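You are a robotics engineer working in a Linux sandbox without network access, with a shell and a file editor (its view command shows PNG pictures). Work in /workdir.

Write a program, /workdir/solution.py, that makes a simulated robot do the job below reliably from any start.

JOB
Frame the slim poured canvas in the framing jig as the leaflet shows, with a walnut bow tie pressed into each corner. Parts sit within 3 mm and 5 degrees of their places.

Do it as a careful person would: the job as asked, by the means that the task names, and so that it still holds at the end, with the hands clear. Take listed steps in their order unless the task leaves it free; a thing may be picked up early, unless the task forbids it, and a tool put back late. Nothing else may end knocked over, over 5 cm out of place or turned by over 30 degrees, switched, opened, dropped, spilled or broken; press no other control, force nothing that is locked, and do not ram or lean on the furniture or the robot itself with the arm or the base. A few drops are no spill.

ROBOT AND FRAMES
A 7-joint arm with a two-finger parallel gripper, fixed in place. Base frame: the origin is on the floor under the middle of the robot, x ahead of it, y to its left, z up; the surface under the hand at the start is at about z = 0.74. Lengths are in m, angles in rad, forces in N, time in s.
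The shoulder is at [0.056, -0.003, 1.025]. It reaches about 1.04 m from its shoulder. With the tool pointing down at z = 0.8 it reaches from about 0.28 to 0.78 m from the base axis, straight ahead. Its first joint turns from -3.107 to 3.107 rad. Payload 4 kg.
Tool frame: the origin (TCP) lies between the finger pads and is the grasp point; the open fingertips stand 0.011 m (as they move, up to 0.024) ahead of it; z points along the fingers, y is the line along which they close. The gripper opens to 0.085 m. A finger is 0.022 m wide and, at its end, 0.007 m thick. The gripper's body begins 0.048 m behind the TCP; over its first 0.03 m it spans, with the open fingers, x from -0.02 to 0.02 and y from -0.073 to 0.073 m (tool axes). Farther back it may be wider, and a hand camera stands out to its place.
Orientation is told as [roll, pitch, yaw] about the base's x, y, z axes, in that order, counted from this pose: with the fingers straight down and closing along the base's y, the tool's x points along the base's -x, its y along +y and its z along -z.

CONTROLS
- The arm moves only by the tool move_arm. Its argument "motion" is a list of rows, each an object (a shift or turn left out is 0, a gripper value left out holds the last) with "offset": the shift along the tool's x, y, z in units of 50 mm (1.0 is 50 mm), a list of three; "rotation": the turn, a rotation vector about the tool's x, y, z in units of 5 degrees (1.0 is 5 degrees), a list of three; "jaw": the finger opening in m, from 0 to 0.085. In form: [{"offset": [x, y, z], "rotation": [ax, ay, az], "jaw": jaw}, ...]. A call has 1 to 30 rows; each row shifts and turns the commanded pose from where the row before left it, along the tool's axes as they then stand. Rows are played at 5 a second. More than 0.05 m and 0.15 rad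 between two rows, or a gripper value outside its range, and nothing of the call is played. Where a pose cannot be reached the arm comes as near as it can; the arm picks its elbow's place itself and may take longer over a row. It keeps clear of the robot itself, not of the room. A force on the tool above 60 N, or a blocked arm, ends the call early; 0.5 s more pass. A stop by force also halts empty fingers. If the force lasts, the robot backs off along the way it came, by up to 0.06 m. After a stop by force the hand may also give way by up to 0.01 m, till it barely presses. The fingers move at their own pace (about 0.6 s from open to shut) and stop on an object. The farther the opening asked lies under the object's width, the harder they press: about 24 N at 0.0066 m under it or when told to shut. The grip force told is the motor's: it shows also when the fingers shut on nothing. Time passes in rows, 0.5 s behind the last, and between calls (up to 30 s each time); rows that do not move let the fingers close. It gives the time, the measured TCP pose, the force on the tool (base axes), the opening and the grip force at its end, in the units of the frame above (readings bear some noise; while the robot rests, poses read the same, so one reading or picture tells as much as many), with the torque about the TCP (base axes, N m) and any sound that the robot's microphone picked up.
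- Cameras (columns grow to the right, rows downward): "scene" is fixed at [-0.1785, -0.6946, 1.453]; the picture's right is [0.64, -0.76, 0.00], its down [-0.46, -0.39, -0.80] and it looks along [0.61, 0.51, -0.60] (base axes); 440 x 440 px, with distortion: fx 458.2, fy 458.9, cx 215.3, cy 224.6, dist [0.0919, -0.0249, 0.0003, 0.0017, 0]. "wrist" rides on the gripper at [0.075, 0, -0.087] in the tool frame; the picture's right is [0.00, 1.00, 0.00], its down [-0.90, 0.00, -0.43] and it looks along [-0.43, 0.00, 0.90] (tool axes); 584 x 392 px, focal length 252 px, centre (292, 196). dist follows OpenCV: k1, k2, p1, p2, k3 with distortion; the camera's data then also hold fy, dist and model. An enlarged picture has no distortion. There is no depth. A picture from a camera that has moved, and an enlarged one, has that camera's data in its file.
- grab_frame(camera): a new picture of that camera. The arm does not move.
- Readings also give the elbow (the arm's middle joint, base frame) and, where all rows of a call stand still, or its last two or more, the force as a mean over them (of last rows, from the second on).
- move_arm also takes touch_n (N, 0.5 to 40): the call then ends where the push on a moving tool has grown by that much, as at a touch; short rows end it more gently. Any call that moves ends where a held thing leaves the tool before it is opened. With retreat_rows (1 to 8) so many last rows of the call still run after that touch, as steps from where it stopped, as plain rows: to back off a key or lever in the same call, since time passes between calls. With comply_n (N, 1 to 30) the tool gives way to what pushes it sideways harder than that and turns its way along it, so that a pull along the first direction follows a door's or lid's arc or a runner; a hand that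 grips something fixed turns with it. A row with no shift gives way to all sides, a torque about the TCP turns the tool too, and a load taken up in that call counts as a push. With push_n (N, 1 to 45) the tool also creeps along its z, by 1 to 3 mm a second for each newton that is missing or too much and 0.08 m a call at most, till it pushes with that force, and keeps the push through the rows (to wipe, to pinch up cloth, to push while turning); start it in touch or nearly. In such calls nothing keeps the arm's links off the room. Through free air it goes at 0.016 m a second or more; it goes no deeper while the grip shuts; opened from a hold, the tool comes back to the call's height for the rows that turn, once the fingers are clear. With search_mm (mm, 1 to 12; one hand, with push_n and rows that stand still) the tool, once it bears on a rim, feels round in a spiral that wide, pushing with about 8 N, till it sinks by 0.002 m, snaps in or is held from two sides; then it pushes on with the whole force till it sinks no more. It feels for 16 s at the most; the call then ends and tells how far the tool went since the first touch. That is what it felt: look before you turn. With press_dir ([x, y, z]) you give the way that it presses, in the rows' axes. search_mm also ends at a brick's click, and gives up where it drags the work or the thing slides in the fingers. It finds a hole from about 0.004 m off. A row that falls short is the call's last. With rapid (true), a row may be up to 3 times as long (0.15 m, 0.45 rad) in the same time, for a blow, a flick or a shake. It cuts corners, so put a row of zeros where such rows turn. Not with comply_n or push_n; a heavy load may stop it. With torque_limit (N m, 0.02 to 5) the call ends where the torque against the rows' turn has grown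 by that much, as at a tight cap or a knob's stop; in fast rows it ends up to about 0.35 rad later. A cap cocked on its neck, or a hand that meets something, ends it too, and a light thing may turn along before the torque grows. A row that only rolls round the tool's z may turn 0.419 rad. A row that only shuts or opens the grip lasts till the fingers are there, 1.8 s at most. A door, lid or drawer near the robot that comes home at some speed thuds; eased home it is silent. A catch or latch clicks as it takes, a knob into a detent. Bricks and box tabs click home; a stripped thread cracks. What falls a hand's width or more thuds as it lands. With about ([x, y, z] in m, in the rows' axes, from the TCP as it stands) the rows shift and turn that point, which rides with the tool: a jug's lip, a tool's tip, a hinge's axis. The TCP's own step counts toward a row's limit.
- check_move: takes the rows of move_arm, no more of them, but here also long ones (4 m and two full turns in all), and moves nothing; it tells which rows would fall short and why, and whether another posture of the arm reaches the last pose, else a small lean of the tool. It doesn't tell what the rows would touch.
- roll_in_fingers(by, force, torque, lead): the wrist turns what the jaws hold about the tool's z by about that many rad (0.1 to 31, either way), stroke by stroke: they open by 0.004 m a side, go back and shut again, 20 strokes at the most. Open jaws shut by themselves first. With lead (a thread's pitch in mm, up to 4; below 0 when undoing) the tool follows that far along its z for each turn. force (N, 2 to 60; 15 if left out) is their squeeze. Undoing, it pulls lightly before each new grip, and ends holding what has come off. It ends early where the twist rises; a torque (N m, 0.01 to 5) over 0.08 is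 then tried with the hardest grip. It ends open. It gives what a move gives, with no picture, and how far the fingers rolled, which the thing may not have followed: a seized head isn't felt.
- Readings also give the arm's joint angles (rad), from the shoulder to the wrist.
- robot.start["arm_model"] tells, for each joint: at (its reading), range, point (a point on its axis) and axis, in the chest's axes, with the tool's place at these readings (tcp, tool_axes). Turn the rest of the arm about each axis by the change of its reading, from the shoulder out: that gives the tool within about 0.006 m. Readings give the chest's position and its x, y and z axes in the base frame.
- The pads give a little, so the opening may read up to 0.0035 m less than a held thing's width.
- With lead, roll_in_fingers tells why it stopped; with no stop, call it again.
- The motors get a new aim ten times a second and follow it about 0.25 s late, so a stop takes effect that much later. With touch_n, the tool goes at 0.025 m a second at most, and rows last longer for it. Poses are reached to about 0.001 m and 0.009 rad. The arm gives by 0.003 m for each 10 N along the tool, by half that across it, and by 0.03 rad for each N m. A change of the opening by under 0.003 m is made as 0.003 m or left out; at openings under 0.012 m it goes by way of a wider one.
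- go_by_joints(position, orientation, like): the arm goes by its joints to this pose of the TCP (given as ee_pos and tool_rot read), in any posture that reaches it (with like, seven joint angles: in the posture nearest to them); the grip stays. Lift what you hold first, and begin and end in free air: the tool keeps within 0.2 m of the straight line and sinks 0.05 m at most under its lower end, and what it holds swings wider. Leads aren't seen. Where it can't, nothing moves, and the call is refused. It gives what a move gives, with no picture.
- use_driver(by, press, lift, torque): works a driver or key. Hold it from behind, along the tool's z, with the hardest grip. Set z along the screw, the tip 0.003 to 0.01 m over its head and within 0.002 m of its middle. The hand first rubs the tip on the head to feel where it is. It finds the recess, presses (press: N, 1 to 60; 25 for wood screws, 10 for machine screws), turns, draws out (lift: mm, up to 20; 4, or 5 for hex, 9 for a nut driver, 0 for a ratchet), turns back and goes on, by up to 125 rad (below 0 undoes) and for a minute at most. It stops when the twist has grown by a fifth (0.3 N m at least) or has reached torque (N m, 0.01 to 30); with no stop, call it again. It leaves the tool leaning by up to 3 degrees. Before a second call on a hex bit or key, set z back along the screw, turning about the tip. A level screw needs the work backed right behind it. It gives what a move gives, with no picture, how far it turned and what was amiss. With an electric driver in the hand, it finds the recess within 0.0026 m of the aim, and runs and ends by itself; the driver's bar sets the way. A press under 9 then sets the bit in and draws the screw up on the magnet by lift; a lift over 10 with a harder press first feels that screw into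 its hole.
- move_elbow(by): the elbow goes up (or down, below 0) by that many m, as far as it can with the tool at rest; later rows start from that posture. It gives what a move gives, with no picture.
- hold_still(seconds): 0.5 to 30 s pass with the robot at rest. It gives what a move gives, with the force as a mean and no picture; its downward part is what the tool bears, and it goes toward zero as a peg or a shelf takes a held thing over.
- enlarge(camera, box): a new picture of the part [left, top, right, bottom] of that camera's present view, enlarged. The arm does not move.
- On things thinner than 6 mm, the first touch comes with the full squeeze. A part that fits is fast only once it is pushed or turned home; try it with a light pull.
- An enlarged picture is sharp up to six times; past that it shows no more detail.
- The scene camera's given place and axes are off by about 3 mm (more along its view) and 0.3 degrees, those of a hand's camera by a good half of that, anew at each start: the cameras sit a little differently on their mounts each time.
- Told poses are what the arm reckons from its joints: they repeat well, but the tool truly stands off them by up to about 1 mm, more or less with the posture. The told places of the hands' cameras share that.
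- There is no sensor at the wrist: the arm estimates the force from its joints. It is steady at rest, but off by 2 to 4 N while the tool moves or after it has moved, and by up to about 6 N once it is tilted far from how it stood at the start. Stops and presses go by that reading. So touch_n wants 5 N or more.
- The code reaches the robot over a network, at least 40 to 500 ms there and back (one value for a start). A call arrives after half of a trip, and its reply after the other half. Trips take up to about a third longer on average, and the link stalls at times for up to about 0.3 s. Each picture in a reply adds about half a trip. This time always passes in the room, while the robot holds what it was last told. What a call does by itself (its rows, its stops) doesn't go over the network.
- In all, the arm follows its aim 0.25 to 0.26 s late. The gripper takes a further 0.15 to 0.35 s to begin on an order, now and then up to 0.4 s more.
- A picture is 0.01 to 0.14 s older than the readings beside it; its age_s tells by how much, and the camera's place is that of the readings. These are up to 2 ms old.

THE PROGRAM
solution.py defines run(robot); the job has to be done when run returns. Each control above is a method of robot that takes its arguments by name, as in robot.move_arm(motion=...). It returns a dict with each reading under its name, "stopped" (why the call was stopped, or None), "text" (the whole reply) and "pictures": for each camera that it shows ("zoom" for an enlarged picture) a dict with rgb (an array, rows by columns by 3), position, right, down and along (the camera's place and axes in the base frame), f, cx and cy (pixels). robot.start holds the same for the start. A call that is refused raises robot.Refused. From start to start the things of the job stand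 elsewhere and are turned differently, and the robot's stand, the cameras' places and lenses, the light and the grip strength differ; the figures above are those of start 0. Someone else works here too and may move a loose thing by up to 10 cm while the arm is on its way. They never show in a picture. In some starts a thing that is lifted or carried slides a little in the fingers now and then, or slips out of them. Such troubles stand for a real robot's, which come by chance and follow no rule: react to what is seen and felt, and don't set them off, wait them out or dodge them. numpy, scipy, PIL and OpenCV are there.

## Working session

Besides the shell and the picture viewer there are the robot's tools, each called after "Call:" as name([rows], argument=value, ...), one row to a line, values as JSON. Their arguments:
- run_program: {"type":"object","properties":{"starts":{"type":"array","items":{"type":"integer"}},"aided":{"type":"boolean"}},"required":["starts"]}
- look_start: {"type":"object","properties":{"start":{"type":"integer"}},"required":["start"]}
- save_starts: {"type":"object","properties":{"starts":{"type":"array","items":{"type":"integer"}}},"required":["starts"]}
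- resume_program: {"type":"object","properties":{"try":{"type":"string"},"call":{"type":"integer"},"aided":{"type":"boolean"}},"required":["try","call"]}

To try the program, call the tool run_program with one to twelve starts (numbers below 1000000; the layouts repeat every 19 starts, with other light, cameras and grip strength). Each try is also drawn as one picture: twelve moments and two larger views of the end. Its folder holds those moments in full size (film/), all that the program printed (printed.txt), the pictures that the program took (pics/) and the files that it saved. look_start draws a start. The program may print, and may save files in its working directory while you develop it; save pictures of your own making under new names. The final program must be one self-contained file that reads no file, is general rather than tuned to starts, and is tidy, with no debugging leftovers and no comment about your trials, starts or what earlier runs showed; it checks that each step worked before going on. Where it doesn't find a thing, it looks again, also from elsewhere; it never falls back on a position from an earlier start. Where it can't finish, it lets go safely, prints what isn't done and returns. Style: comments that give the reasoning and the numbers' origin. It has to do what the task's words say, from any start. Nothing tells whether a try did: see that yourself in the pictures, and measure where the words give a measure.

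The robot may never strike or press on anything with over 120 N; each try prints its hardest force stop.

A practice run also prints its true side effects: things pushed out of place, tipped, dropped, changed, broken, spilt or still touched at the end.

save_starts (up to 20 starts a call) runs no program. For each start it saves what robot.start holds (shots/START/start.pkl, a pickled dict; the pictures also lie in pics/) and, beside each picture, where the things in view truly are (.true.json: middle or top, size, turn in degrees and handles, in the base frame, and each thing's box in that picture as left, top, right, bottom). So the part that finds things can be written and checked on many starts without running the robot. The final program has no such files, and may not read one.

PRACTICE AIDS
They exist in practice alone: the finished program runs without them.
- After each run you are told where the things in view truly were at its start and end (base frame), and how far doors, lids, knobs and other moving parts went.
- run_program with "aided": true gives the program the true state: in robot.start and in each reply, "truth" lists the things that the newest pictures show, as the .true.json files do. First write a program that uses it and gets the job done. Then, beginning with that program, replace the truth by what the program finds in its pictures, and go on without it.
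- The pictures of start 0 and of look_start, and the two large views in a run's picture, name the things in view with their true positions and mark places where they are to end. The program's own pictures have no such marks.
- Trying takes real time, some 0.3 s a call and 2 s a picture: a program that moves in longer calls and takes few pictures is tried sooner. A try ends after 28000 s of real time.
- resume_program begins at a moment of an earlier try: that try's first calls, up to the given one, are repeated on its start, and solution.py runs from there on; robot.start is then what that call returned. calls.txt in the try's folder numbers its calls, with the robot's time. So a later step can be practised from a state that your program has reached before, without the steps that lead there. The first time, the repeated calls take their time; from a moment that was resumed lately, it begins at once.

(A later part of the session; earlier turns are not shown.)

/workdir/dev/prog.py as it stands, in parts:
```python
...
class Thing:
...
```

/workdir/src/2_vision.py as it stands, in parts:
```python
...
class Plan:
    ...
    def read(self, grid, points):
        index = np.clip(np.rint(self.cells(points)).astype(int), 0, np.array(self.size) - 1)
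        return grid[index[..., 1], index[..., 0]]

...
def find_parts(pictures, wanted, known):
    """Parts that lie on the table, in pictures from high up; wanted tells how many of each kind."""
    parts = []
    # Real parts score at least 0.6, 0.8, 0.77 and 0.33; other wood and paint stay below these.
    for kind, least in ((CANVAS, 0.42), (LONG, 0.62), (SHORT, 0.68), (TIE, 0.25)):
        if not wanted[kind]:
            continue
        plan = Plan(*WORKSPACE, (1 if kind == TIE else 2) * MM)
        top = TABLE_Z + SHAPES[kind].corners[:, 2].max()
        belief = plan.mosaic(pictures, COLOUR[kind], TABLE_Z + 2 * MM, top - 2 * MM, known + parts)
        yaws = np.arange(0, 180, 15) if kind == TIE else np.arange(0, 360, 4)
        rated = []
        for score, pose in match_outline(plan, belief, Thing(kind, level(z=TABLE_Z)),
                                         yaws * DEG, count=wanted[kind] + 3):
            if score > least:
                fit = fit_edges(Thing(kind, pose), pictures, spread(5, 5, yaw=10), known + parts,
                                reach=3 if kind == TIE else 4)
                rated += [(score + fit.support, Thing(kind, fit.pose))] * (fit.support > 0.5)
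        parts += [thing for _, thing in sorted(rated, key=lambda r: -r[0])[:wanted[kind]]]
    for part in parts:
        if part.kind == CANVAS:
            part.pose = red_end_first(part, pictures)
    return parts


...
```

```bash
cd /workdir; cat src/5_job.py
```

```text
# ---------------------------------------------------------------------------------------
# The job
# ---------------------------------------------------------------------------------------

# The parts' places in the jig's frame, in the leaflet's order.
PLACES = {
    LONG: [level(0, -CORNER_Y * MM), level(0, CORNER_Y * MM, yaw=np.pi)],
    SHORT: [level(CORNER_X * MM, yaw=np.pi / 2), level(-CORNER_X * MM, yaw=-np.pi / 2)],
    TIE: [level(i * CORNER_X * MM, j * CORNER_Y * MM, (BAR_HEIGHT - POCKET_DEPTH) * MM,
                -i * j * np.pi / 4) for i, j in itertools.product((1, -1), repeat=2)],
    CANVAS: [level(z=LEDGE_HEIGHT * MM)]}
SURVEY_Z = 1.08     # the fingertips pass 6 cm over the leaflet
RIM = POCKET_DEPTH * MM
UPSIDE_DOWN = rigid((0, 0, TIE_HEIGHT * MM), (np.pi, 0, 0))


def note(*a):
    pass


def misfit(thing, pose):
    """How far the thing's corners are from where they would be at this pose, at the most."""
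    return norm(place(thing.pose, thing.shape.corners) - place(pose, thing.shape.corners),
                axis=1).max()


def d6(a, b):
    return difference(a, b) * np.repeat([1e3, 57.3], 3)


@dataclass
class Move:
    hold: Hold
    goal: np.ndarray    # where the part is to go
    number: int = None  # of its place in the jig; None if it goes to a spot on the table


class Job:
    def __init__(self, robot):
        self.robot, self.arm = robot, Arm(robot)
        mount = inv(self.arm.pose) @ told_pose(robot.start["pictures"]["wrist"])
        self.camera = Camera(mount, np.eye(4), None)
        self.jig = self.leaflet = None
        self.loose, self.clutter = [], np.zeros((0, 3))
        self.fitted = {}    # (kind, number of the place): the part in it
        self.held = None    # a Thing whose pose is in the tool frame
        self.on_table = []  # points where things have been seen to lie
        self.sweeps = 0

    def things(self, but=None):
        everything = [self.jig, self.leaflet, *self.fitted.values(), *self.loose]
        return [thing for thing in everything if thing is not None and thing is not but]

    def room(self, but=None):
        return Room(self.things(but), self.clutter)

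    def open_places(self, kind):
        return [i for i in range(KIT[kind]) if (kind, i) not in self.fitted]

    # ----- Looking -----

    def look(self, points=None):
        """A picture; with points, the part of it that shows them, enlarged up to six times."""
        if points is None:
            shot = self.robot.grab_frame(camera="wrist")["pictures"]["wrist"]
            return Picture(shot, self.camera, self.arm.opening)
        whole = self.robot.start["pictures"]["wrist"]
        size = np.array(whole["rgb"].shape[1::-1])
        seen = place(inv(self.arm.pose @ self.camera.mount @ self.camera.error), points)
        pixels = np.clip(whole["f"] * seen[:, :2] / seen[:, 2:] + size / 2, 0, size)
        box = np.ceil(size * np.clip(((np.ptp(pixels, axis=0) + 16) / size).max(), 1 / 6, 1))
        corner = np.clip(np.round((pixels.min(0) + pixels.max(0) - box) / 2), 0, size - box)
        reply = self.robot.enlarge(camera="wrist", box=[int(n) for n in (*corner, *corner + box)])
        return Picture(reply["pictures"]["zoom"], self.camera, self.arm.opening)

    def look_at(self, thing):
        return self.look(place(thing.pose, thing.shape.corners))

    def sweep(self):
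        """Pictures from an arc over the whole reach, the camera looking along the arc. Each
        sweep takes another radius than the last, to see what that one could not."""
        arm = self.arm
        radius = (0.5, 0.56, 0.44)[self.sweeps % 3]
        self.sweeps += 1
        side = 1 if arm.twist > 0 else -1
        # The camera looks back under the hand, so the arc is set off against that way.
        azimuths = (np.arange(-60, 61, 15) + 12 * side) * DEG
        here = to_polar(arm.aim)
        self.travel(from_polar(min(here[0], radius), here[1], SURVEY_Z, here[3]), jaw=OPEN)
        pictures = []
        for azimuth in azimuths[::-1] if here[1] > 0 else azimuths:
            arm.go(from_polar(radius, azimuth, SURVEY_Z, azimuth + np.pi + side * np.pi / 2))
            if not pictures:
                arm.read(self.robot.move_elbow(by=0.3))
            pictures.append(self.look())
        return pictures

    def round_the_jig(self):
        """Pictures of the jig with the hand turned three ways."""
        x, y = self.jig.pose[:2, 3] - SHOULDER[:2]
        radius, azimuth = np.hypot(x, y), np.arctan2(y, x)
        pictures = []
        for twist in np.array([90, 0, -90]) * DEG * (1 if self.arm.twist > 0 else -1):
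            self.travel(from_polar(radius, azimuth, TABLE_Z + 0.18, azimuth + np.pi + twist), OPEN)
            pictures.append(self.look())
        return pictures

    def survey(self):
        pictures = self.sweep()
        self.loose = []
        if self.camera.grey is None:
            # Most of what lies ahead of the fingers is bare table.
            self.camera.grey = np.median(
                [picture.rgb[:220:4, 150:430:4] for picture in pictures], axis=(0, 1, 2))
        self.leaflet = self.leaflet or find_leaflet(pictures)
        if self.jig is None:
            self.jig = find_jig(pictures)
            if self.jig is None:
                raise Surprise("the jig was not found")
            # As the hand turns, the camera's mounting error turns with it, but the jig does not.
            fit = fit_edges(self.jig, self.round_the_jig(), spread(5, 5, yaw=2), reach=8,
                            camera_doubt=spread(3, 3, 3, 0.3, 0.3, 0.3))
            note("calib", fit.support, difference(np.eye(4), self.camera.error) * 1e3, fit.pose[:2, 3] * 1e3, yaw_of(fit.pose) / DEG)
            self.jig.pose = fit.pose
        wanted = {kind: len(self.open_places(kind)) for kind in KIT}
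        self.loose = find_parts(pictures, wanted, self.things())
        self.clutter = find_clutter(pictures, self.things())
        self.on_table += [point[:2] for thing in self.things()
                          for point in place(thing.pose, thing.shape.corners)]
        note("survey", len(self.clutter), *[f"{p.kind[0]}{p.middle[:2].round(3)}" for p in self.loose])

    # ----- Planning -----

    def fitting_moves(self, part, room):
        """The ways to take the part straight to one of its open places, with their costs."""
        for hold, number in itertools.product(holds(part, room, fine=True),
                                              self.open_places(part.kind)):
            for turn in (0, np.pi) if part.kind == TIE else (0,):
                goal = self.jig.pose @ PLACES[part.kind][number] @ level(yaw=turn)
                tool = goal @ hold.grip.tool
                if usable(tool) and room.hand_gap(lifted(tool, 20 * MM), hold.opening) > 3 * MM:
                    yield hold.cost + abs(wrist_twist(tool)) / 10, Move(hold, goal, number)

    def free_spot(self, held, start, room):
        """A pose on the table to which the hand can bring the held part from start, and from
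        which it can be taken to its place. A table is convex, so all between things is table."""
        table = ConvexHull(self.on_table).equations
        here = to_polar(start)
        spots = sorted(
            itertools.product(np.arange(0.34, 0.69, 0.035), here[1] + np.arange(-8, 9) * 0.07,
                              np.arange(-12, 12) * 15 * DEG),
            key=lambda s: np.hypot(s[0] - here[0], (s[1] - here[1]) * s[0]) + 0.04 * abs(s[2]))
        tips = [np.eye(4)]
        if held.kind == TIE:
            # A tie is the same upside down, and it rights itself from a lean of 15 degrees.
            tips = [rigid(turn=held.pose[1, :3] * lean * DEG) for lean in (0, 15, -15)]
            tips += [UPSIDE_DOWN @ tip for tip in tips]
        for tip in tips:
            tool = tip @ inv(held.pose)
            if tool[2, 2] > -np.cos(50 * DEG):
                continue
            lowest = place(tip, held.shape.corners)[:, 2].min()
            for radius, azimuth, turn in spots:
                x, y = from_polar(radius, azimuth, 0, 0)[:2, 3]
                frame = level(x, y, TABLE_Z - lowest, here[3] + turn - to_polar(tool)[3])
                lying = Thing(held.kind, level(x, y, TABLE_Z, yaw_of(frame @ tip)))
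                if ((table @ (x, y, 1)).max() < 0 and usable(frame @ tool)
                        and room.gap(lying.shape, lying.pose, over_table=-1) >= room.AMPLE
                        and room.hand_gap(frame @ tool, self.width(held) + 12 * MM) > 5 * MM
                        and self.way(start, lifted(frame @ tool, HOVER), held, room, self.width(held))
                        and any(cost < 1.2 for cost, _ in self.fitting_moves(lying, room))):
                    return frame @ tip
        return None

    @staticmethod
    def width(held):
        if held.kind == TIE:
            return np.ptp(place(held.pose, held.shape.corners)[:, 1])
        return (CANVAS_WIDTH if held.kind == CANVAS else BAR_WIDTH) * MM

    def plan(self, kind):
        """The next move toward fitting a part of this kind."""
        parts = [part for part in self.loose if part.kind == kind]
        if not parts:
            raise Surprise(f"a {kind} was not found")
        moves = [move for part in parts for move in self.fitting_moves(part, self.room(but=part))]
        if moves:
            return min(moves, key=lambda move: move[0])[1]
        # A part that lies too far, too near or awkwardly is first laid where it is easy to take.
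        # Failing that, one that lies in its way is.
        neighbours = [other for other in self.loose if other not in parts and any(
            Room([part], np.zeros((0, 3))).gap(other.shape, other.pose, -1) < 20 * MM
            for part in parts)]
        for group, skew in itertools.product((parts, neighbours), (0, 15, 30, 45)):
            for part in group:
                room = self.room(but=part)
                for hold in holds(part, room, False, {skew * DEG, -skew * DEG})[:8]:
                    spot = self.free_spot(Thing(part.kind, inv(hold.grip.tool)),
                                          lifted(hold.tool, HOVER), room)
                    if spot is not None:
                        return Move(hold, spot)
        raise Surprise(f"the hand can't get at a {kind}")

    @staticmethod
    def way(start, goal, held, room, *openings, twist=None):
        """Poses from start to goal by the first of some ever wider detours that has room."""
        def gap(pose):
            load = room.gap(held.shape, pose @ held.pose, -1) if held else room.AMPLE
            return min(load, room.hand_gap(pose, *openings))

        needed = min(12 * MM, gap(start), gap(goal)) - 1 * MM
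        for radius, z in ((1, 0), (0.62, 0), (0.5, 0), (0.62, 0.88), (0.42, 0.88), (0.5, SURVEY_Z)):
            stops = []
            for pose in (start, goal):
                polar = to_polar(pose)
                if polar[0] > radius or polar[2] < z:
                    stops.append(from_polar(min(polar[0], radius), polar[1], max(polar[2], z),
                                            *polar[3:6 if held else 4]))
            poses = route_through([start, *stops, goal], twist)
            if poses and all(gap(pose) > needed for pose in poses):
                return poses
        return None

    # ----- Handling -----

    def travel(self, goal, jaw=None):
        arm = self.arm
        poses = self.way(arm.aim, goal, self.held, self.room(), arm.opening,
                         arm.opening if jaw is None else jaw, twist=arm.twist)
        if poses is None:
            raise Surprise("there is no free way for the hand")
        arm.follow(poses, jaw)

    def carrying(self, pose):
        """The tool's pose when the held part is at this one."""
        return pose @ inv(self.held.pose)

    def held_off(self, pose):
        """Where the held part is, in the axes of this pose."""
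        return difference(pose, self.arm.pose @ self.held.pose)

    def refit(self, part):
        fit = locate(part, self.look_at(part), spread(3, 3, yaw=8 if part.kind == TIE else 2),
                     self.things(but=part))
        note("look", part.kind, fit.support, fit.seen, d6(part.pose, fit.pose)[[0, 1, 5]])
        if fit.support < 0.55:
            raise Surprise(f"the {part.kind} is not where it was")
        moved, part.pose = misfit(part, fit.pose), fit.pose
        return moved

    def pick(self, hold):
        """Take the part; False if a closer look shows that the grip has to be planned again."""
        arm, part, grip = self.arm, hold.part, hold.grip
        self.travel(lifted(hold.tool, HOVER), jaw=OPEN)
        if self.refit(part) > 4 * MM or not usable(hold.tool):
            return False
        arm.go(lifted(hold.tool, HOVER - 10 * MM), jaw=hold.opening)
        if arm.feel(lifted(hold.tool, 25 * MM), hold.tool) and arm.pose[2, 3] > hold.tool[2, 3] + 2 * MM:
            raise Surprise("the fingers met something")
        self.refit(part)
        arm.set_jaw(SHUT)
        note("grip", arm.opening * 1e3, d6(hold.tool, arm.pose))
        if not -4 * MM < arm.opening - grip.width < 1.5 * MM:
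            raise Surprise(f"the fingers missed the {part.kind}")
        # The pads centre and square the part; along them it stays where it lay.
        off = difference(arm.pose, hold.tool) * (1, 0, 1, 0, 1, 0)
        self.held = Thing(part.kind, rigid(off[:3], off[3:]) @ inv(grip.tool))
        self.loose.remove(part)
        arm.go(lifted(arm.aim, HOVER))
        return True

    def measure_held(self, picture):
        """Fit the part in the fingers. Its height there is known from the pick, better than a
        picture tells it, unless it has slid; then a freer fit is clearly the better one."""
        held = Thing(self.held.kind, picture.tool @ self.held.pose)
        tie = held.kind == TIE
        tight, free = (locate(held, picture, doubt, axes=picture.tool) for doubt in (
            spread(2 if tie else 6, 0.7, 0.05, 0.3, 1 if tie else 0.3, 0.7),
            spread(3 if tie else 6, 0.7, 2, 0.3, 6 if tie else 4, 0.7)))
        fit = free if free.support > tight.support + 0.12 else tight
        note("held", tight.support, free.support, fit.seen, d6(held.pose, fit.pose))
        if fit.support < 0.45:
            raise Surprise(f"the {held.kind} has shifted in the fingers")
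        self.held.pose = inv(picture.tool) @ fit.pose
        return Thing(held.kind, fit.pose)

    def let_go(self):
        self.arm.set_jaw(min(self.arm.opening + 12 * MM, OPEN))
        self.held = None

    def set_down(self, spot):
        arm, kind = self.arm, self.held.kind
        self.travel(self.carrying(lifted(spot, HOVER)))
        why = arm.feel(self.carrying(lifted(spot, -4 * MM)))
        note("down", str(why)[:20], self.held_off(spot)[:3] * 1e3)
        self.let_go()
        arm.go(lifted(arm.aim, HOVER))
        self.loose.append(Thing(kind, level(*spot[:2, 3], TABLE_Z, yaw_of(spot))))

    def lay(self, goal):
        """Lay a bar or the canvas into the jig."""
        arm, kind = self.arm, self.held.kind
        self.travel(self.carrying(lifted(goal, 38 * MM)))
        picture = self.look()
        held = self.measure_held(picture)
        # The jig is measured in the same picture, which cancels the arm's and camera's errors.
        jig = fit_edges(self.jig, [picture], spread(1.5, 1.5, yaw=0.3),
                        self.things(but=self.jig) + [held], reach=4)
        target = jig.pose @ inv(self.jig.pose) @ goal
        # A short bar keeps clear of the long bars' mitres by coming down 2 mm outside its place,
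        # and follows the slope of the stops inward.
        way = [(2, 24), (2, 9), (0.8, 5), (0.3, 2)] if kind == SHORT else [(0, 24)]
        way = [self.carrying(target @ level(y=-y * MM, z=z * MM)) for y, z in way + [(way[-1][0], -5)]]
        for attempt in range(3):
            arm.settle(way[0])
            why = arm.feel(*way[1:], newtons=7)
            note("laid", str(why)[:20], d6(target, arm.pose @ self.held.pose), arm.force)
            if self.held_off(target)[2] < 2 * MM:
                break
            arm.go(lifted(arm.aim, 24 * MM - self.held_off(target)[2]))
        else:
            raise Surprise(f"the {kind} does not go into its place")
        self.let_go()
        arm.go(lifted(arm.aim, 30 * MM), lifted(arm.aim, HOVER))
        arm.set_jaw(OPEN)
        part = Thing(kind, target)
        fit = locate(part, self.look(), spread(2, 2, 0.3, 0.5, 1, 1), self.things())
        note("check", fit.support, fit.seen, d6(target, fit.pose))
        if fit.support < 0.55 or misfit(part, fit.pose) > 4 * MM:
            raise Surprise(f"the {kind} does not lie in its place")
        return part

    def find_pocket(self, goal):
        """The middle between the two bars' half pockets, seen together with the held tie."""
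        arm = self.arm
        picture = self.look(np.vstack([place(arm.pose @ self.held.pose, self.held.shape.corners),
                                       place(goal, raised(rectangle(0.014, 0.008), RIM))]))
        held = self.measure_held(picture)
        halves = [locate(Thing(POCKET, goal @ level(yaw=yaw)), picture, spread(1.2, 1.2), [held])
                  for yaw in (0, np.pi)]
        note(" halves", *[x for h in halves for x in (h.support, d6(goal, h.pose)[:2])])
        if min(half.support for half in halves) < 0.5:
            raise Surprise("a pocket can't be seen")
        return goal @ rigid(np.mean([difference(goal, half.pose)[:3] for half in halves], axis=0))

    def insert(self, goal):
        """Set a tie into its pocket as deep as the fingers allow, and press it home."""
        arm = self.arm
        self.travel(self.carrying(lifted(goal, RIM + 22 * MM)))
        target = self.find_pocket(goal)
        # The chamfer catches 0.6 mm. The picture is least sure along the camera's view, so a tie
        # that lands on the rim is tried again, step by step, to either side that way.
        ahead = -np.r_[arm.aim[:2, 0], 0]
        for shift in (0.3, 0.9, -0.3, 1.5, -0.9, 0.6, 0, 2.1, -1.5):
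            above = level(*ahead * shift * MM) @ lifted(target, RIM + 2 * MM)
            arm.settle(self.carrying(above))
            before = self.held_off(target)
            why = arm.feel(lifted(arm.aim, -4 * MM), lifted(arm.aim, -8.5 * MM), newtons=12)
            off = self.held_off(target)
            sign = np.sign(ahead @ target[:3, 1])
            note("  peck", shift, before[:2] * 1e3 * sign, off[:2] * 1e3 * sign, (off[2] - RIM) * 1e3, arm.force, str(why)[:20])
            if off[2] < RIM - 3.5 * MM:
                break
            arm.go(lifted(arm.aim, RIM + 4 * MM - place(inv(target), (arm.aim @ self.held.pose)[:3, 3])[2]))
        else:
            raise Surprise("a bow tie does not go into its pocket")
        yaw = to_polar(arm.aim)[3]
        self.let_go()
        arm.go(lifted(arm.aim, 15 * MM))
        arm.set_jaw(SHUT)
        top = level(*target[:3, 3], yaw) @ level(z=TIE_HEIGHT * MM + tip_ahead(SHUT)) @ DOWN
        arm.go(lifted(top, 10 * MM))
        for newtons in (25, 45):
            why = arm.feel(lifted(top, -newtons / 2 * MM), newtons=min(newtons, 40))
            note("  press", newtons, str(why)[:20], (arm.pose[2, 3] - top[2, 3]) * 1e3, arm.force)
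            if arm.pose[2, 3] < top[2, 3] + 1.2 * MM:
                break
        arm.go(lifted(top, 15 * MM), lifted(top, 30 * MM))
        arm.set_jaw(OPEN)
        part = Thing(TIE, target)
        fit = locate(part, self.look_at(part), spread(1, 1, 0.1, yaw=1), self.things())
        note("check", fit.support, fit.seen, d6(target, fit.pose))
        return part

    def make(self, move):
        kind = move.hold.part.kind
        note("MOVE", kind, move.number, move.hold.part.middle[:2] * 1e3, "->", move.goal[:2, 3] * 1e3, "skew", move.hold.skew / DEG, "lean", np.arccos(-move.hold.tool[2, 2]) / DEG, "cost", move.hold.cost)
        if not self.pick(move.hold):
            return
        if move.number is None:
            self.set_down(move.goal)
        else:
            part = self.insert(move.goal) if kind == TIE else self.lay(move.goal)
            self.fitted[kind, move.number] = part

    def clear_hand(self):
        """Set down what is still held, and rise clear of everything."""
        arm = self.arm
        arm.play([arm.aim] * 3)
        if self.held and arm.opening > self.width(self.held) - 5 * MM:
            arm.go(lifted(arm.aim, max(0, TABLE_Z + 0.09 - arm.aim[2, 3])))
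            spot = self.free_spot(self.held, arm.aim, self.room())
            if spot is not None:
                return self.set_down(spot)
        self.let_go()
        arm.go(lifted(arm.aim, max(0, TABLE_Z + 0.09 - arm.aim[2, 3])))

    def run(self):
        troubles, sure = 0, False
        for kind in PLACES:
            while self.open_places(kind) and troubles < 5:
                try:
                    if not sure:
                        self.survey()
                        sure = True
                    self.make(self.plan(kind))
                except Surprise as surprise:
                    note("SURPRISE", surprise)
                    troubles, sure = troubles + 1, False
                    self.clear_hand()
        self.travel(from_polar(0.45, *to_polar(self.arm.aim)[1:2], 1.0, to_polar(self.arm.aim)[3]))
        print("fitted", len(self.fitted), "troubles", troubles)


def run(robot):
    Job(robot).run()
```

```bash
cd /workdir; cat dev/build.py dev/tail.py dev/t_plan2.py dev/g.py dev/lg.py
```

```text
import glob,sys
s=''.join(open(f).read() for f in sorted(glob.glob('/workdir/src/[0-9]_*.py')))
open('/workdir/dev/prog.py','w').write(s)
if 'final' in sys.argv: open('/workdir/solution.py','w').write(s)
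elif 'dev' in sys.argv: open('/workdir/solution.py','w').write(s+'\n\n'+open('/workdir/dev/tail.py').read().replace('#ARGS','ARGS=%r'%(['']+sys.argv[2:]))+(open('/workdir/dev/exp.py').read() if 'exp' in sys.argv else ''))
# ---- development only: record calls, replay a recorded prefix ----
#ARGS
import pickle as _pk, time as _time, traceback as _tb, os as _os
_lines=[]
def _fmt(a):
    if isinstance(a,np.ndarray): return '['+' '.join('%.2f'%v if abs(v)>=1 or True else '%.3f'%v for v in a.ravel())+']'
    if isinstance(a,(float,np.floating)): return '%.2f'%a
    return str(a)[:110]
def note(*a): _lines.append('%d '%len(_REC.log)+' '.join(map(_fmt,a)))
def _pack(r):
    r=dict(r)
    if r.get('pictures'): r['pictures']={k:{**p,'rgb':cv2.imencode('.png',np.asarray(p['rgb']))[1]} for k,p in r['pictures'].items()}
    return r
def _unpack(r):
    r=dict(r)
    if r.get('pictures'): r['pictures']={k:{**p,'rgb':cv2.imdecode(p['rgb'],1)} for k,p in r['pictures'].items()}
    return r
class _Rec:
    def __init__(s,robot,old=None,upto=0):
        s.r=robot; s.log=[]; s.old=old; s.upto=upto
        s.start=_unpack(old['start']) if old else robot.start
        s.Refused=robot.Refused if robot else KeyError
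    def __getattr__(s,name):
        def call(**k):
            n=len(s.log)
            if n<s.upto:
                assert s.old['log'][n][0]==name,(n,name,s.old['log'][n][0])
                s.log.append(s.old['log'][n]); return _unpack(s.old['log'][n][2])
            if s.r is None: raise SystemExit
            r=getattr(s.r,name)(**k); s.log.append((name,k,_pack(r))); return r
        return call
_run=run
def run(robot,old=None,upto=0):
    global _REC
    if len(ARGS)>2 and old is None: old=_pk.load(open(ARGS[1],'rb')); upto=int(ARGS[2])
    _REC=_Rec(robot,old,upto); t=_time.process_time()
    try: _run(_REC)
    except SystemExit: pass
    except BaseException: _lines.append(_tb.format_exc()); print(_tb.format_exc()[-700:])
    if robot:
        _pk.dump({'start':_pack(_REC.start),'log':_REC.log},open('log.pkl','wb'))
        open('notes.txt','w').write('\n'.join(_lines)+'\n')
        print('calls',len(_REC.log),'cpu',round(_time.process_time()-t))
import sys,time; sys.path.insert(0,'dev')
from t_find import *
import prog
ims=[]
for s in map(int,sys.argv[1:]):
    P=load(s); J=Job.__new__(Job); J.fitted={}; J.held=None
    J.jig,J.leaflet=find_jig(P),find_leaflet(P); J.loose=[]; J.loose=find_parts(P,KIT,J.things()); J.clutter=find_clutter(P,J.things())
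    J.on_table=[q[:2] for t in J.things() for q in place(t.pose,t.shape.corners)]
    plan=Plan(*WORKSPACE,.003); im=np.dstack([sum(plan.warp(p,p.rgb[...,c]*p.clear,.75) for p in P)/np.maximum(.5,sum(plan.warp(p,p.clear,.75) for p in P)) for c in range(3)]).astype('u1').copy()
    for c in plan.cells(J.clutter).round().astype(int): im[c[1],c[0]]=(255,0,255)
    o=[len(J.loose)]; t0=time.time()
    for kind in PLACES:
        for it in range(12):
            if not J.open_places(kind): break
            try: m=J.plan(kind)
            except Surprise as e: o.append(str(e)); break
            part=m.hold.part; J.loose.remove(part)
            if m.number is None:
                o.append(f"{part.kind} skew{m.hold.skew/DEG:.0f} lean{np.arccos(-m.hold.tool[2,2])/DEG:.0f} c{m.hold.cost:.1f}"); J.loose.append(Thing(part.kind,level(*m.goal[:2,3],TABLE_Z,yaw_of(m.goal))))
                cv2.arrowedLine(im,*[tuple(plan.cells(x).astype(int)) for x in (part.middle,m.goal[:3,3])],(255,255,0),1)
            else:
                if m.hold.cost>.8: o.append(f'({part.kind} c{m.hold.cost:.1f})')
                if not J.way(lifted(m.hold.tool,HOVER),lifted(m.goal,.038)@m.hold.grip.tool,Thing(kind,inv(m.hold.grip.tool)),J.room(),m.hold.grip.width): o.append('NOWAY '+kind)
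                J.fitted[kind,m.number]=Thing(kind,m.goal)
    print(s,o,round(time.time()-t0),flush=True); ims.append(np.rot90(im[:, ::-1].transpose(1,0,2)[:, ::-1],0).copy())
g.mont(ims,3)
import numpy as np, cv2, pickle
from scipy.spatial.transform import Rotation as Rot
from scipy.spatial import ConvexHull
from scipy import ndimage as ndi
from PIL import Image
np.set_printoptions(suppress=True,linewidth=200)
R0=np.diag([-1.,1,-1])
def cam(p):
    R=np.array([p['right'],p['down'],p['along']]).T
    U,_,V=np.linalg.svd(R); return U@V,np.array(p['position'],float)
def rect(p,z,x0,x1,y0,y1,res):
    R,t=cam(p)
    xs=np.arange(x1,x0,-res); ys=np.arange(y1,y0,-res)
    X=np.stack(np.broadcast_arrays(xs[:,None],ys[None,:],z),-1)
    c=(X-t)@R
    u=p['cx']+p['f']*c[...,0]/c[...,2]-.5; v=p['cy']+p['f']*c[...,1]/c[...,2]-.5
    return cv2.remap(p['rgb'],u.astype('f4'),v.astype('f4'),cv2.INTER_CUBIC)

def planes(V):
    eq=ConvexHull(V).equations
    return np.unique(np.round(eq,7),axis=0)
def hidden(P,eye,solids,eps=5e-5):
    out=np.zeros(len(P),bool); D=eye-P
    for eq in solids:
        a=P@eq[:,:3].T+eq[:,3]+eps; b=D@eq[:,:3].T
        with np.errstate(divide='ignore',invalid='ignore'): t=-a/b
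        lo=np.where(b<0,t,0).max(1); hi=np.where(b>0,t,1).min(1)
        out|=np.maximum(lo,0)<np.minimum(hi,1)
    return out
def px(p,C): return np.stack([p['cx']-.5+p['f']*C[...,0]/C[...,2],p['cy']-.5+p['f']*C[...,1]/C[...,2]],-1)
def ring(V): return [(V[i],V[(i+1)%len(V)]) for i in range(len(V))]
def devfit(model,camof,x0,views,sig,reaches=(8,5,3,2,1.5,1.5),step=6,draw=None):
    x=np.array(x0,float); sig=np.array(sig,float)
    ims=[p['rgb'].astype('f4') for p in views]
    for reach in reaches:
        E,S=model(x); obs=[]
        for k,p in enumerate(views):
            R,t=camof(x,k); U=px(p,(E-t)@R); L=np.linalg.norm(U[:,1]-U[:,0],axis=1)
            n=np.clip((L/step).astype(int),0,300); i=np.repeat(np.arange(len(E)),n); s=np.concatenate([(np.arange(m)+1)/(m+1) for m in n])
            P=E[i,0]+s[:,None]*(E[i,1]-E[i,0]); u=px(p,(P-t)@R); T=((U[:,1]-U[:,0])/L[:,None])[i]; N=T[:,::-1]*[1,-1]
            h,w=ims[k].shape[:2]
            ok=~hidden(P,t,S)&(u[:,0]>8)&(u[:,0]<w-9)&(u[:,1]>8)&(u[:,1]<h-9)
            i,s,u,T,N=i[ok],s[ok],u[ok],T[ok],N[ok]
            d=np.arange(-reach-4,reach+4.01,.5)
            G=u[:,None,None]+d[None,:,None,None]*N[:,None,None]+np.arange(-3,4)[None,None,:,None]*T[:,None,None]
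            prof=cv2.remap(ims[k],G[...,0].reshape(len(u),-1).astype('f4'),G[...,1].reshape(len(u),-1).astype('f4'),cv2.INTER_LINEAR).reshape(len(u),len(d),7,3).mean(2)
            g=np.linalg.norm(ndi.gaussian_filter1d(prof,1.4,axis=1,order=1),axis=2)*2
            pk=(g[:,1:-1]>g[:,:-2])&(g[:,1:-1]>=g[:,2:])&(abs(d[1:-1])<=reach)&(g[:,1:-1]>3)
            sc=np.where(pk,np.minimum(g[:,1:-1],15)*np.exp(-.5*(d[1:-1]/reach*1.5)**2),0); j=sc.argmax(1)+1; ok=sc.max(1)>0
            r=np.arange(len(u)); a,b,c=g[r,j-1],g[r,j],g[r,j+1]
            off=d[j]+.25*(a-c)/np.minimum(a-2*b+c,-1e-6)
            obs.append((i[ok],s[ok],(u+off[:,None]*N)[ok],N[ok],u[~ok]))
        def res(x):
            E,_=model(x,False); o=[]
            for k,(i,s,q,N,_) in enumerate(obs):
                R,t=camof(x,k); o.append(((px(views[k],(E[i,0]+s[:,None]*(E[i,1]-E[i,0])-t)@R)-q)*N).sum(1))
            return np.concatenate(o)
        r0=res(x); J=np.stack([(res(x+np.eye(len(x))[a]*1e-6)-r0)/1e-6 for a in range(len(x))],1)
        dx=np.zeros(len(x))
        for it in range(10):
            r=r0+J@dx; w=1/(1+(r/(.25*reach))**2)
            dx=-np.linalg.solve((J.T*w)@J+np.diag(1/sig**2),(J.T*w)@r0+(x-x0)/sig**2)
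        x+=dx
    r=res(x); print('n',len(r),'rms',r.std(),'med',np.median(abs(r)))
    if draw:
        E,S=model(x); out=[]
        for k,(i,s,q,N,miss) in enumerate(obs):
            im=cv2.resize(views[k]['rgb'],None,fx=1.5,fy=1.5,interpolation=cv2.INTER_CUBIC); R,t=camof(x,k)
            for a in px(views[k],(E[i,0]+s[:,None]*(E[i,1]-E[i,0])-t)@R): cv2.circle(im,tuple(np.round(a*1.5+.25).astype(int)),1,(0,255,0),-1)
            for a in miss: cv2.circle(im,tuple(np.round(a*1.5+.25).astype(int)),1,(255,0,0),-1)
            out.append(im)
        draw.extend(out)
    return x
def mont(ims,n,out='m1.png'):
    ims=list(ims)
    while len(ims)%n: ims.append(ims[0]*0)
    Image.fromarray(np.vstack([np.hstack(ims[i:i+n]) for i in range(0,len(ims),n)])).save(out)
def rz(a): return Rot.from_rotvec([0,0,a]).as_matrix()
def rv(v): return Rot.from_rotvec(v).as_matrix()
import json,glob
def truth(s):
    seen={}
    for c in ('scene','wrist'):
        for t in json.load(open(f'/workdir/shots/{s%19}/pics/000_{c}.true.json'))['things']: seen[(t['name'],tuple(t['centre']))]=t
    return list(seen.values())
def survey(s): return pickle.load(open(f'/workdir/runs/008_start{s}/survey.pkl' if s else '/workdir/runs/007_start0/survey.pkl','rb'))
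def overlay(pic,things,zoom=1,crop=None,others=()):
    import prog as P
    im=pic.rgb.astype('u1'); off=np.zeros(2)
    if crop is not None:
        c,r=crop; off=np.round(np.array(c)-r); im=cv2.getRectSubPix(im,(2*r+1,2*r+1),tuple(map(float,off+r)))
    im=cv2.resize(im,None,fx=zoom,fy=zoom,interpolation=cv2.INTER_CUBIC)
    for t in things:
        _,p,_,_=P.edge_samples(pic,t,[o for o in list(things)+list(others) if o is not t])
        for a in p: cv2.circle(im,tuple(np.round((a-off+.5)*zoom-.5).astype(int)),0 if zoom==1 else 1,(0,255,0),-1)
    return im
import sys,pickle,cv2,numpy as np
sys.path.insert(0,'/workdir/dev'); import g
def load(run): return pickle.load(open(f'/workdir/runs/{run}/log.pkl','rb'))
if __name__=='__main__':
    L=load(sys.argv[2])['log']
    if sys.argv[1]=='p':   # pictures by 1-based call number
        ims=[]
        for n in sys.argv[4:]:
            p=list(L[int(n)-1][2]['pictures'].values())[0]; im=cv2.resize(cv2.imdecode(p['rgb'],1),(584,392)); cv2.putText(im,n,(4,20),0,.7,(255,255,0),2); ims.append(im)
        g.mont(ims,int(sys.argv[3]),'/workdir/m1.png')
    else:
        for n in range(int(sys.argv[3]),int(sys.argv[4])+1):
            name,k,r=L[n-1]; k=dict(k); m=k.pop('motion',None)
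            tot=np.sum([x['offset'] for x in m],0)*50 if m else ''
            print(n,name,k,len(m) if m else '',np.round(tot,2) if m else '',*[r.get(a) for a in ('time_s','ee_pos','force','grip_width')],(r.get('stopped') or '')[:(400 if sys.argv[1]=='T' else 22)])
```

```bash
cd /workdir; python - <<'E'
p='src/2_vision.py'; s=open(p).read()
s=s.replace("""                rated += [(score + fit.support, Thing(kind, fit.pose))] * (fit.support > 0.5)
""","""                if fit.support > 0.5:
                    rated.append((score + fit.support, Thing(kind, fit.pose)))
""")
open(p,'w').write(s)
E
python dev/build.py dev; time python dev/t_plan2.py 0 1 2 3 4 5 6 7 8 9 10 11
```

```text
0 [9] 2
1 [9, 'bow tie skew0 lean15 c0.8', 'bow tie skew0 lean15 c0.8'] 2
2 [9, 'canvas skew15 lean30 c3.1'] 2
3 [9, "the hand can't get at a bow tie"] 2
4 [9, 'bow tie skew0 lean15 c0.8', 'canvas skew0 lean15 c0.8'] 2
5 [9, 'bow tie skew0 lean30 c1.5', 'bow tie skew0 lean15 c0.8', 'canvas skew30 lean30 c5.0'] 2
6 [9, 'short bar skew0 lean15 c1.2', 'bow tie skew0 lean30 c1.5'] 2
7 [9, 'short bar skew0 lean15 c1.2'] 2
8 [9, 'bow tie skew0 lean30 c1.5'] 2
9 [9, 'short bar skew0 lean30 c2.0'] 2
10 [9, '(short bar c2.7)', 'bow tie skew0 lean15 c0.8', 'canvas skew0 lean15 c0.8'] 3
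11 [9, 'short bar skew15 lean30 c3.2', 'canvas skew0 lean15 c0.8'] 2
real	2m53.602s
user	2m52.663s
sys	0m2.163s
```

View /workdir/m1.png

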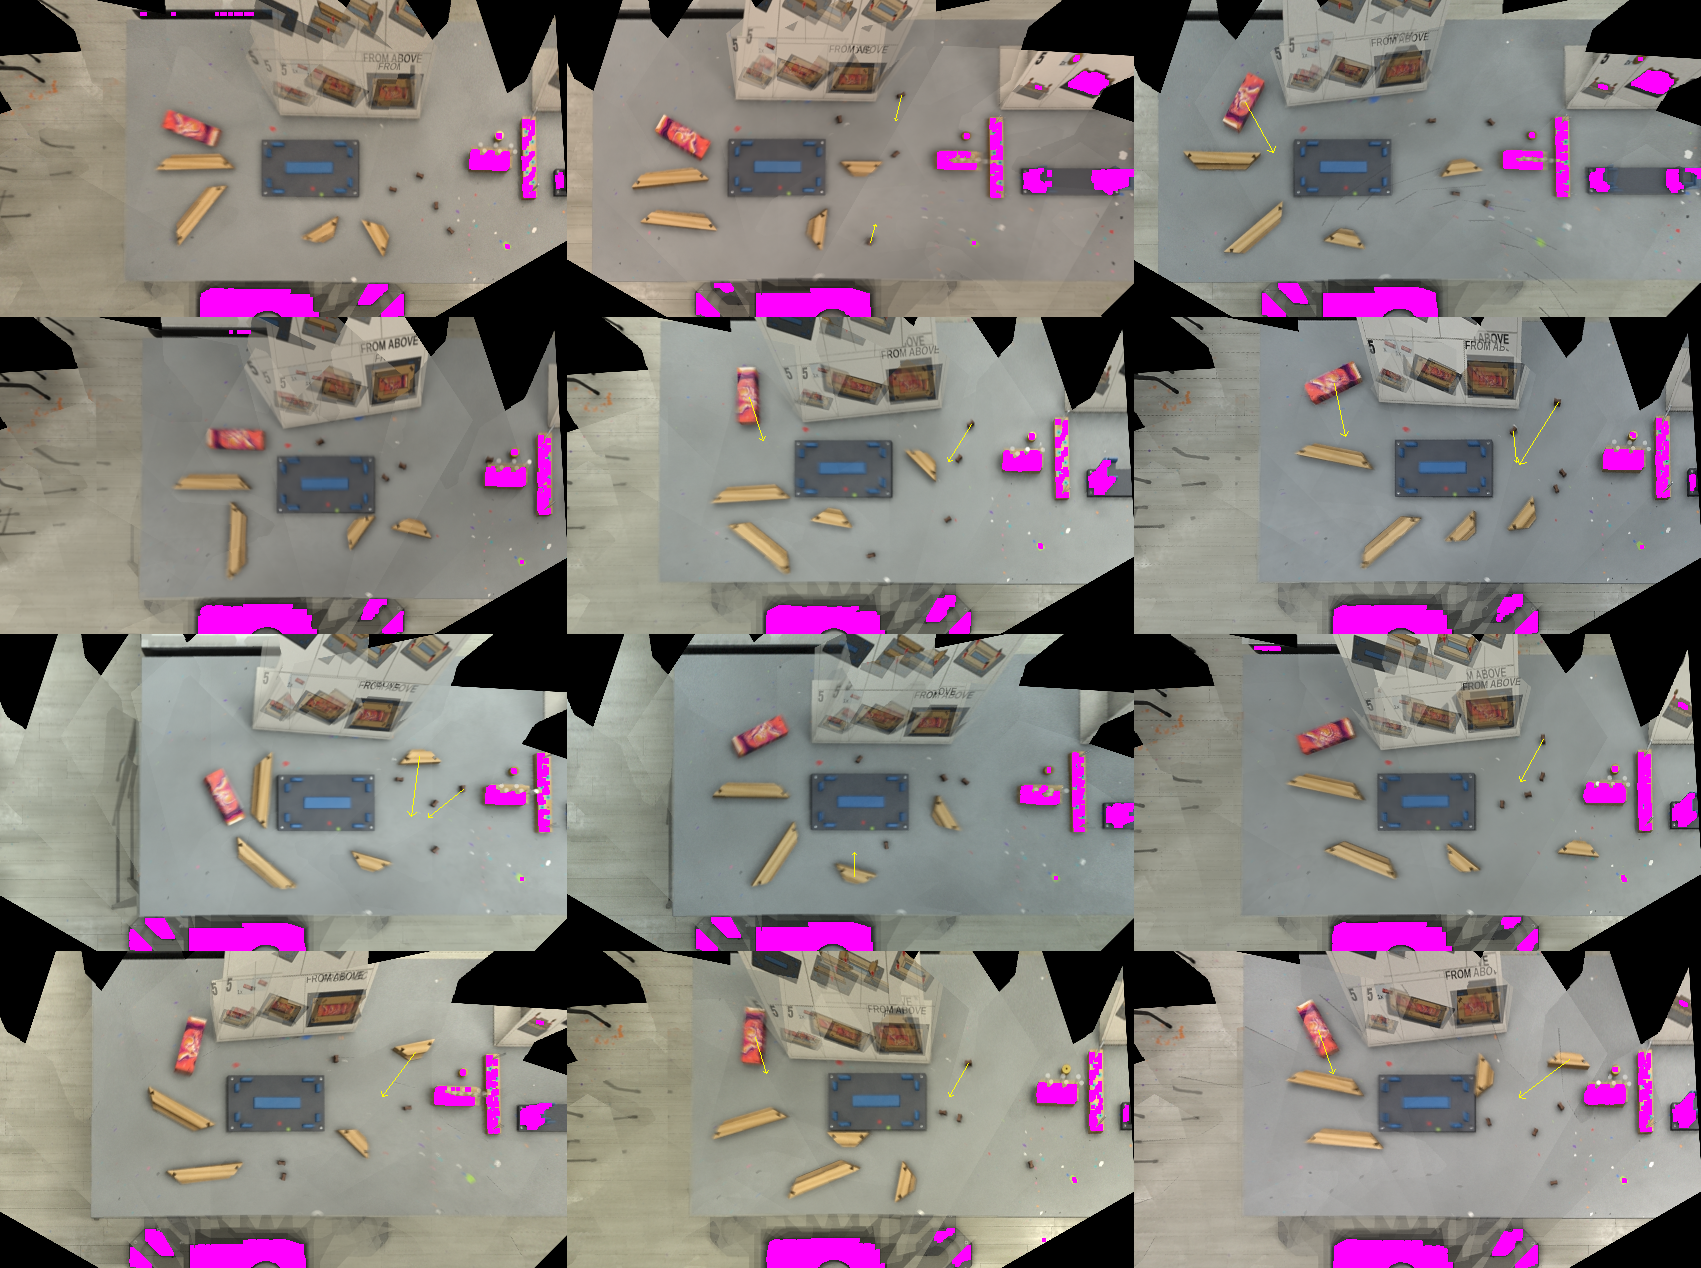

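Call:
run_program(starts=[0])

```text
start 0: the program ran to its end; ended at 370 s after 215 calls; force stops 0; side effects: none; picture: runs/014_start0/film.png
truly, at the start (base frame, m): long frame bar middle [0.417, 0.209, 0.749], turned -39.0 degrees; short frame bar middle [0.346, -0.338, 0.749], turned -150.0 degrees; long frame bar middle [0.564, 0.214, 0.749], turned -89.0 degrees; short frame bar middle [0.35, -0.171, 0.749], turned 121.0 degrees; walnut bow tie middle [0.359, -0.551, 0.747], turned 46.0 degrees; walnut bow tie middle [0.483, -0.378, 0.747], turned -106.0 degrees; walnut bow tie middle [0.434, -0.508, 0.747], turned 2.0 degrees; walnut bow tie middle [0.524, -0.459, 0.747], turned 69.0 degrees; slim poured canvas middle [0.662, 0.223, 0.75], turned -111.0 degrees
truly, at the end (base frame, m): long frame bar middle [0.585, -0.131, 0.761], turned 90.0 degrees; short frame bar middle [0.545, -0.037, 0.761], turned 180.0 degrees; long frame bar middle [0.505, -0.13, 0.761], turned -90.0 degrees; short frame bar middle [0.546, -0.224, 0.761], turned 0.0 degrees; walnut bow tie middle [0.592, -0.229, 0.765], turned 45.0 degrees; walnut bow tie middle [0.495, -0.028, 0.776], turned -121.0 degrees; walnut bow tie middle [0.591, -0.031, 0.765], turned 134.0 degrees; walnut bow tie middle [0.5, -0.229, 0.765], turned 135.0 degrees; slim poured canvas middle [0.545, -0.13, 0.768], turned -90.0 degrees; frame leaflet middle [0.798, -0.251, 0.873], turned -91.0 degrees
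fitted 9 troubles 0
calls 215 cpu 22
```

```bash
cd /workdir; cat runs/014_start0/notes.txt
```

```text
26 calib 0.95 [0.17 0.70 2.71 -0.55 -0.23 0.13] [545.16 -130.11] 89.97
26 survey 15510 c[0.662 0.223] l[0.564 0.214] l[0.417 0.21 ] s[ 0.347 -0.337] s[ 0.35  -0.171] b[ 0.359 -0.552] b[ 0.483 -0.378] b[ 0.434 -0.508] b[ 0.524 -0.459]
26 MOVE long bar 1 [564.40 214.41] -> [499.16 -130.09] skew 0.00 lean 0.00 cost 0.00
28 look long bar 1.00 294 [0.50 -0.05 -0.09]
31 look long bar 1.00 216 [0.13 0.22 -0.04]
32 grip 32.00 [-0.66 0.03 -0.04 -0.11 0.00 -0.13]
35 held 1.00 1.00 172 [-0.24 0.22 0.01 0.14 -0.32 -0.02]
37 laid stopped in row 1: th [-0.71 0.53 0.26 -0.03 -0.21 -0.04] [-0.30 -1.10 1.20]
41 check 1.00 254 [-0.30 0.60 0.46 0.61 0.14 -0.04]
41 MOVE long bar 0 [416.86 209.63] -> [591.16 -130.13] skew 0.00 lean 0.00 cost 0.00
44 look long bar 1.00 312 [0.11 -0.09 -0.06]
47 look long bar 1.00 244 [0.43 0.30 0.03]
48 grip 32.00 [1.01 -0.05 0.96 -0.23 -0.00 0.07]
52 held 1.00 1.00 195 [-0.28 -0.24 0.02 -0.06 0.28 -0.03]
55 laid stopped in row 1: th [0.43 -0.09 -0.11 0.17 0.10 0.08] [-0.80 0.10 0.60]
59 check 1.00 252 [0.23 -0.13 0.51 0.75 -0.18 0.00]
59 MOVE short bar 0 [346.52 -337.44] -> [545.21 -31.11] skew 0.00 lean 0.00 cost 0.00
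61 look short bar 1.00 332 [0.16 0.35 -0.18]
64 look short bar 0.96 324 [-0.04 0.14 0.02]
65 grip 32.00 [0.11 -0.01 -0.04 -0.17 0.00 -0.10]
68 held 0.92 0.94 159 [0.56 -0.11 0.02 0.19 -0.02 0.07]
73 laid stopped in row 4: th [-0.02 -0.53 -0.18 0.19 0.10 0.17] [-0.20 -0.60 2.60]
77 check 0.89 138 [-0.21 -0.50 0.18 0.21 -0.15 0.11]
77 MOVE short bar 1 [350.08 -170.99] -> [545.11 -229.11] skew 0.00 lean 0.00 cost 0.00
79 look short bar 1.00 330 [-0.54 0.21 0.15]
82 look short bar 0.99 323 [-0.01 -0.21 0.00]
83 grip 32.00 [0.26 -0.45 -0.04 -0.23 -0.11 0.12]
86 held 0.98 0.98 158 [-0.21 0.26 0.01 0.16 0.06 -0.04]
91 laid stopped in row 4: th [-0.15 -0.27 0.31 0.05 0.06 0.22] [-1.00 0.40 1.60]
95 check 0.97 132 [0.81 -0.37 0.23 0.13 -0.16 0.22]
95 MOVE bow tie 3 [359.05 -551.72] -> [591.11 -229.13] skew 0.00 lean 0.00 cost 0.00
97 look bow tie 0.85 351 [0.44 0.25 0.01]
100 look bow tie 0.72 475 [-0.22 -0.14 -0.13]
101 grip 20.20 [-0.58 0.03 0.14 0.06 0.29 -0.34]
104 held 0.63 0.72 274 [0.20 0.79 -0.01 0.34 0.08 -0.10]
104  halves 0.78 [0.53 -0.08] 0.93 [0.17 -0.47]
108   peck 0.30 [-0.27 0.18] [0.15 -0.24] -6.61 [-1.50 0.90 0.10] None
113   press 25 None -0.62 [-7.00 1.30 20.50]
116 check 0.88 255 [0.04 -0.14 0.14 0.00 0.00 0.09]
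116 MOVE bow tie 0 [483.01 -377.96] -> [499.21 -31.09] skew 0.00 lean 0.00 cost 0.00
118 look bow tie 0.84 346 [-0.04 0.63 0.60]
121 look bow tie 0.69 473 [0.00 -0.17 -0.04]
122 grip 20.20 [-0.10 -0.13 0.14 -0.11 -0.00 0.13]
125 held 0.63 0.75 262 [0.23 2.39 -3.01 -0.12 -0.01 0.10]
125  halves 0.88 [1.01 -0.10] 0.99 [0.78 0.11]
130   peck 0.30 [-0.05 -0.26] [-0.47 0.24] -3.02 [-1.10 -0.20 7.20] None
134   peck 0.90 [0.02 0.81] [0.37 0.81] -3.32 [-2.60 0.70 7.10] None
140   peck -0.30 [-0.54 -0.75] [-0.12 -0.96] -3.32 [-1.60 -0.10 8.40] None
143   peck 1.50 [0.02 1.37] [0.31 1.30] -3.42 [-2.60 -1.10 6.40] None
149   peck -0.90 [0.09 -0.96] [0.31 -1.17] -3.51 [-0.30 1.10 1.00] stopped in row 2: th
154   press 25 stopped in row 1: th 12.08 [-0.30 -0.90 1.10]
155   press 45 stopped in row 1: th 10.48 [-0.60 -0.30 0.40]
158 check 0.49 259 [-0.02 -0.79 -0.00 0.00 -0.00 -0.69]
158 MOVE bow tie 1 [434.03 -508.18] -> [591.21 -31.13] skew 0.00 lean 0.00 cost 0.00
160 look bow tie 0.86 345 [0.12 -0.08 1.61]
163 look bow tie 0.68 482 [-0.02 -0.16 -0.11]
164 grip 20.20 [-0.32 -0.28 1.24 0.11 -0.40 -0.15]
167 held 0.61 0.65 271 [0.22 0.60 0.00 0.40 -0.00 -0.25]
167  halves 0.96 [-0.13 -0.49] 1.00 [-0.89 0.34]
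169   peck 0.30 [-0.36 0.64] [-0.36 0.78] -6.10 [-0.30 0.40 2.00] None
174   press 25 None -0.72 [-6.30 -0.20 23.30]
177 check 0.89 262 [0.71 0.41 0.09 0.00 -0.00 -0.80]
177 MOVE bow tie 2 [523.98 -458.68] -> [499.11 -229.09] skew 0.00 lean 0.00 cost 0.00
179 look bow tie 0.89 337 [-0.29 0.30 -1.37]
182 look bow tie 0.71 474 [-0.09 -0.73 -0.07]
183 grip 20.20 [-0.77 0.08 -0.26 0.11 0.00 0.15]
186 held 0.68 0.73 266 [0.18 0.84 -0.00 0.26 -0.08 -0.16]
186  halves 0.99 [0.16 -0.19] 1.00 [-0.77 0.23]
188   peck 0.30 [-0.31 0.26] [-0.38 0.33] -7.00 [0.60 -0.50 1.20] None
193   press 25 stopped in row 1: th -0.22 [-0.90 0.60 2.30]
196 check 0.81 258 [-0.56 -0.20 0.09 0.00 0.00 -0.04]
196 MOVE canvas 0 [661.99 223.06] -> [545.16 -130.11] skew 0.00 lean 0.00 cost 0.00
198 look canvas 0.83 250 [0.22 -0.16 -0.08]
201 look canvas 0.70 217 [0.02 0.09 0.01]
202 grip 54.00 [-0.48 -0.31 -0.52 0.11 0.11 -0.21]
205 held 0.82 0.97 145 [0.18 -0.21 -1.79 0.00 0.51 0.03]
210 laid stopped in row 1: th [0.63 -0.33 -1.69 -0.11 0.40 -0.13] [-0.30 -0.40 1.20]
214 check 0.88 155 [-0.62 0.38 0.05 -0.06 0.66 -0.36]
```

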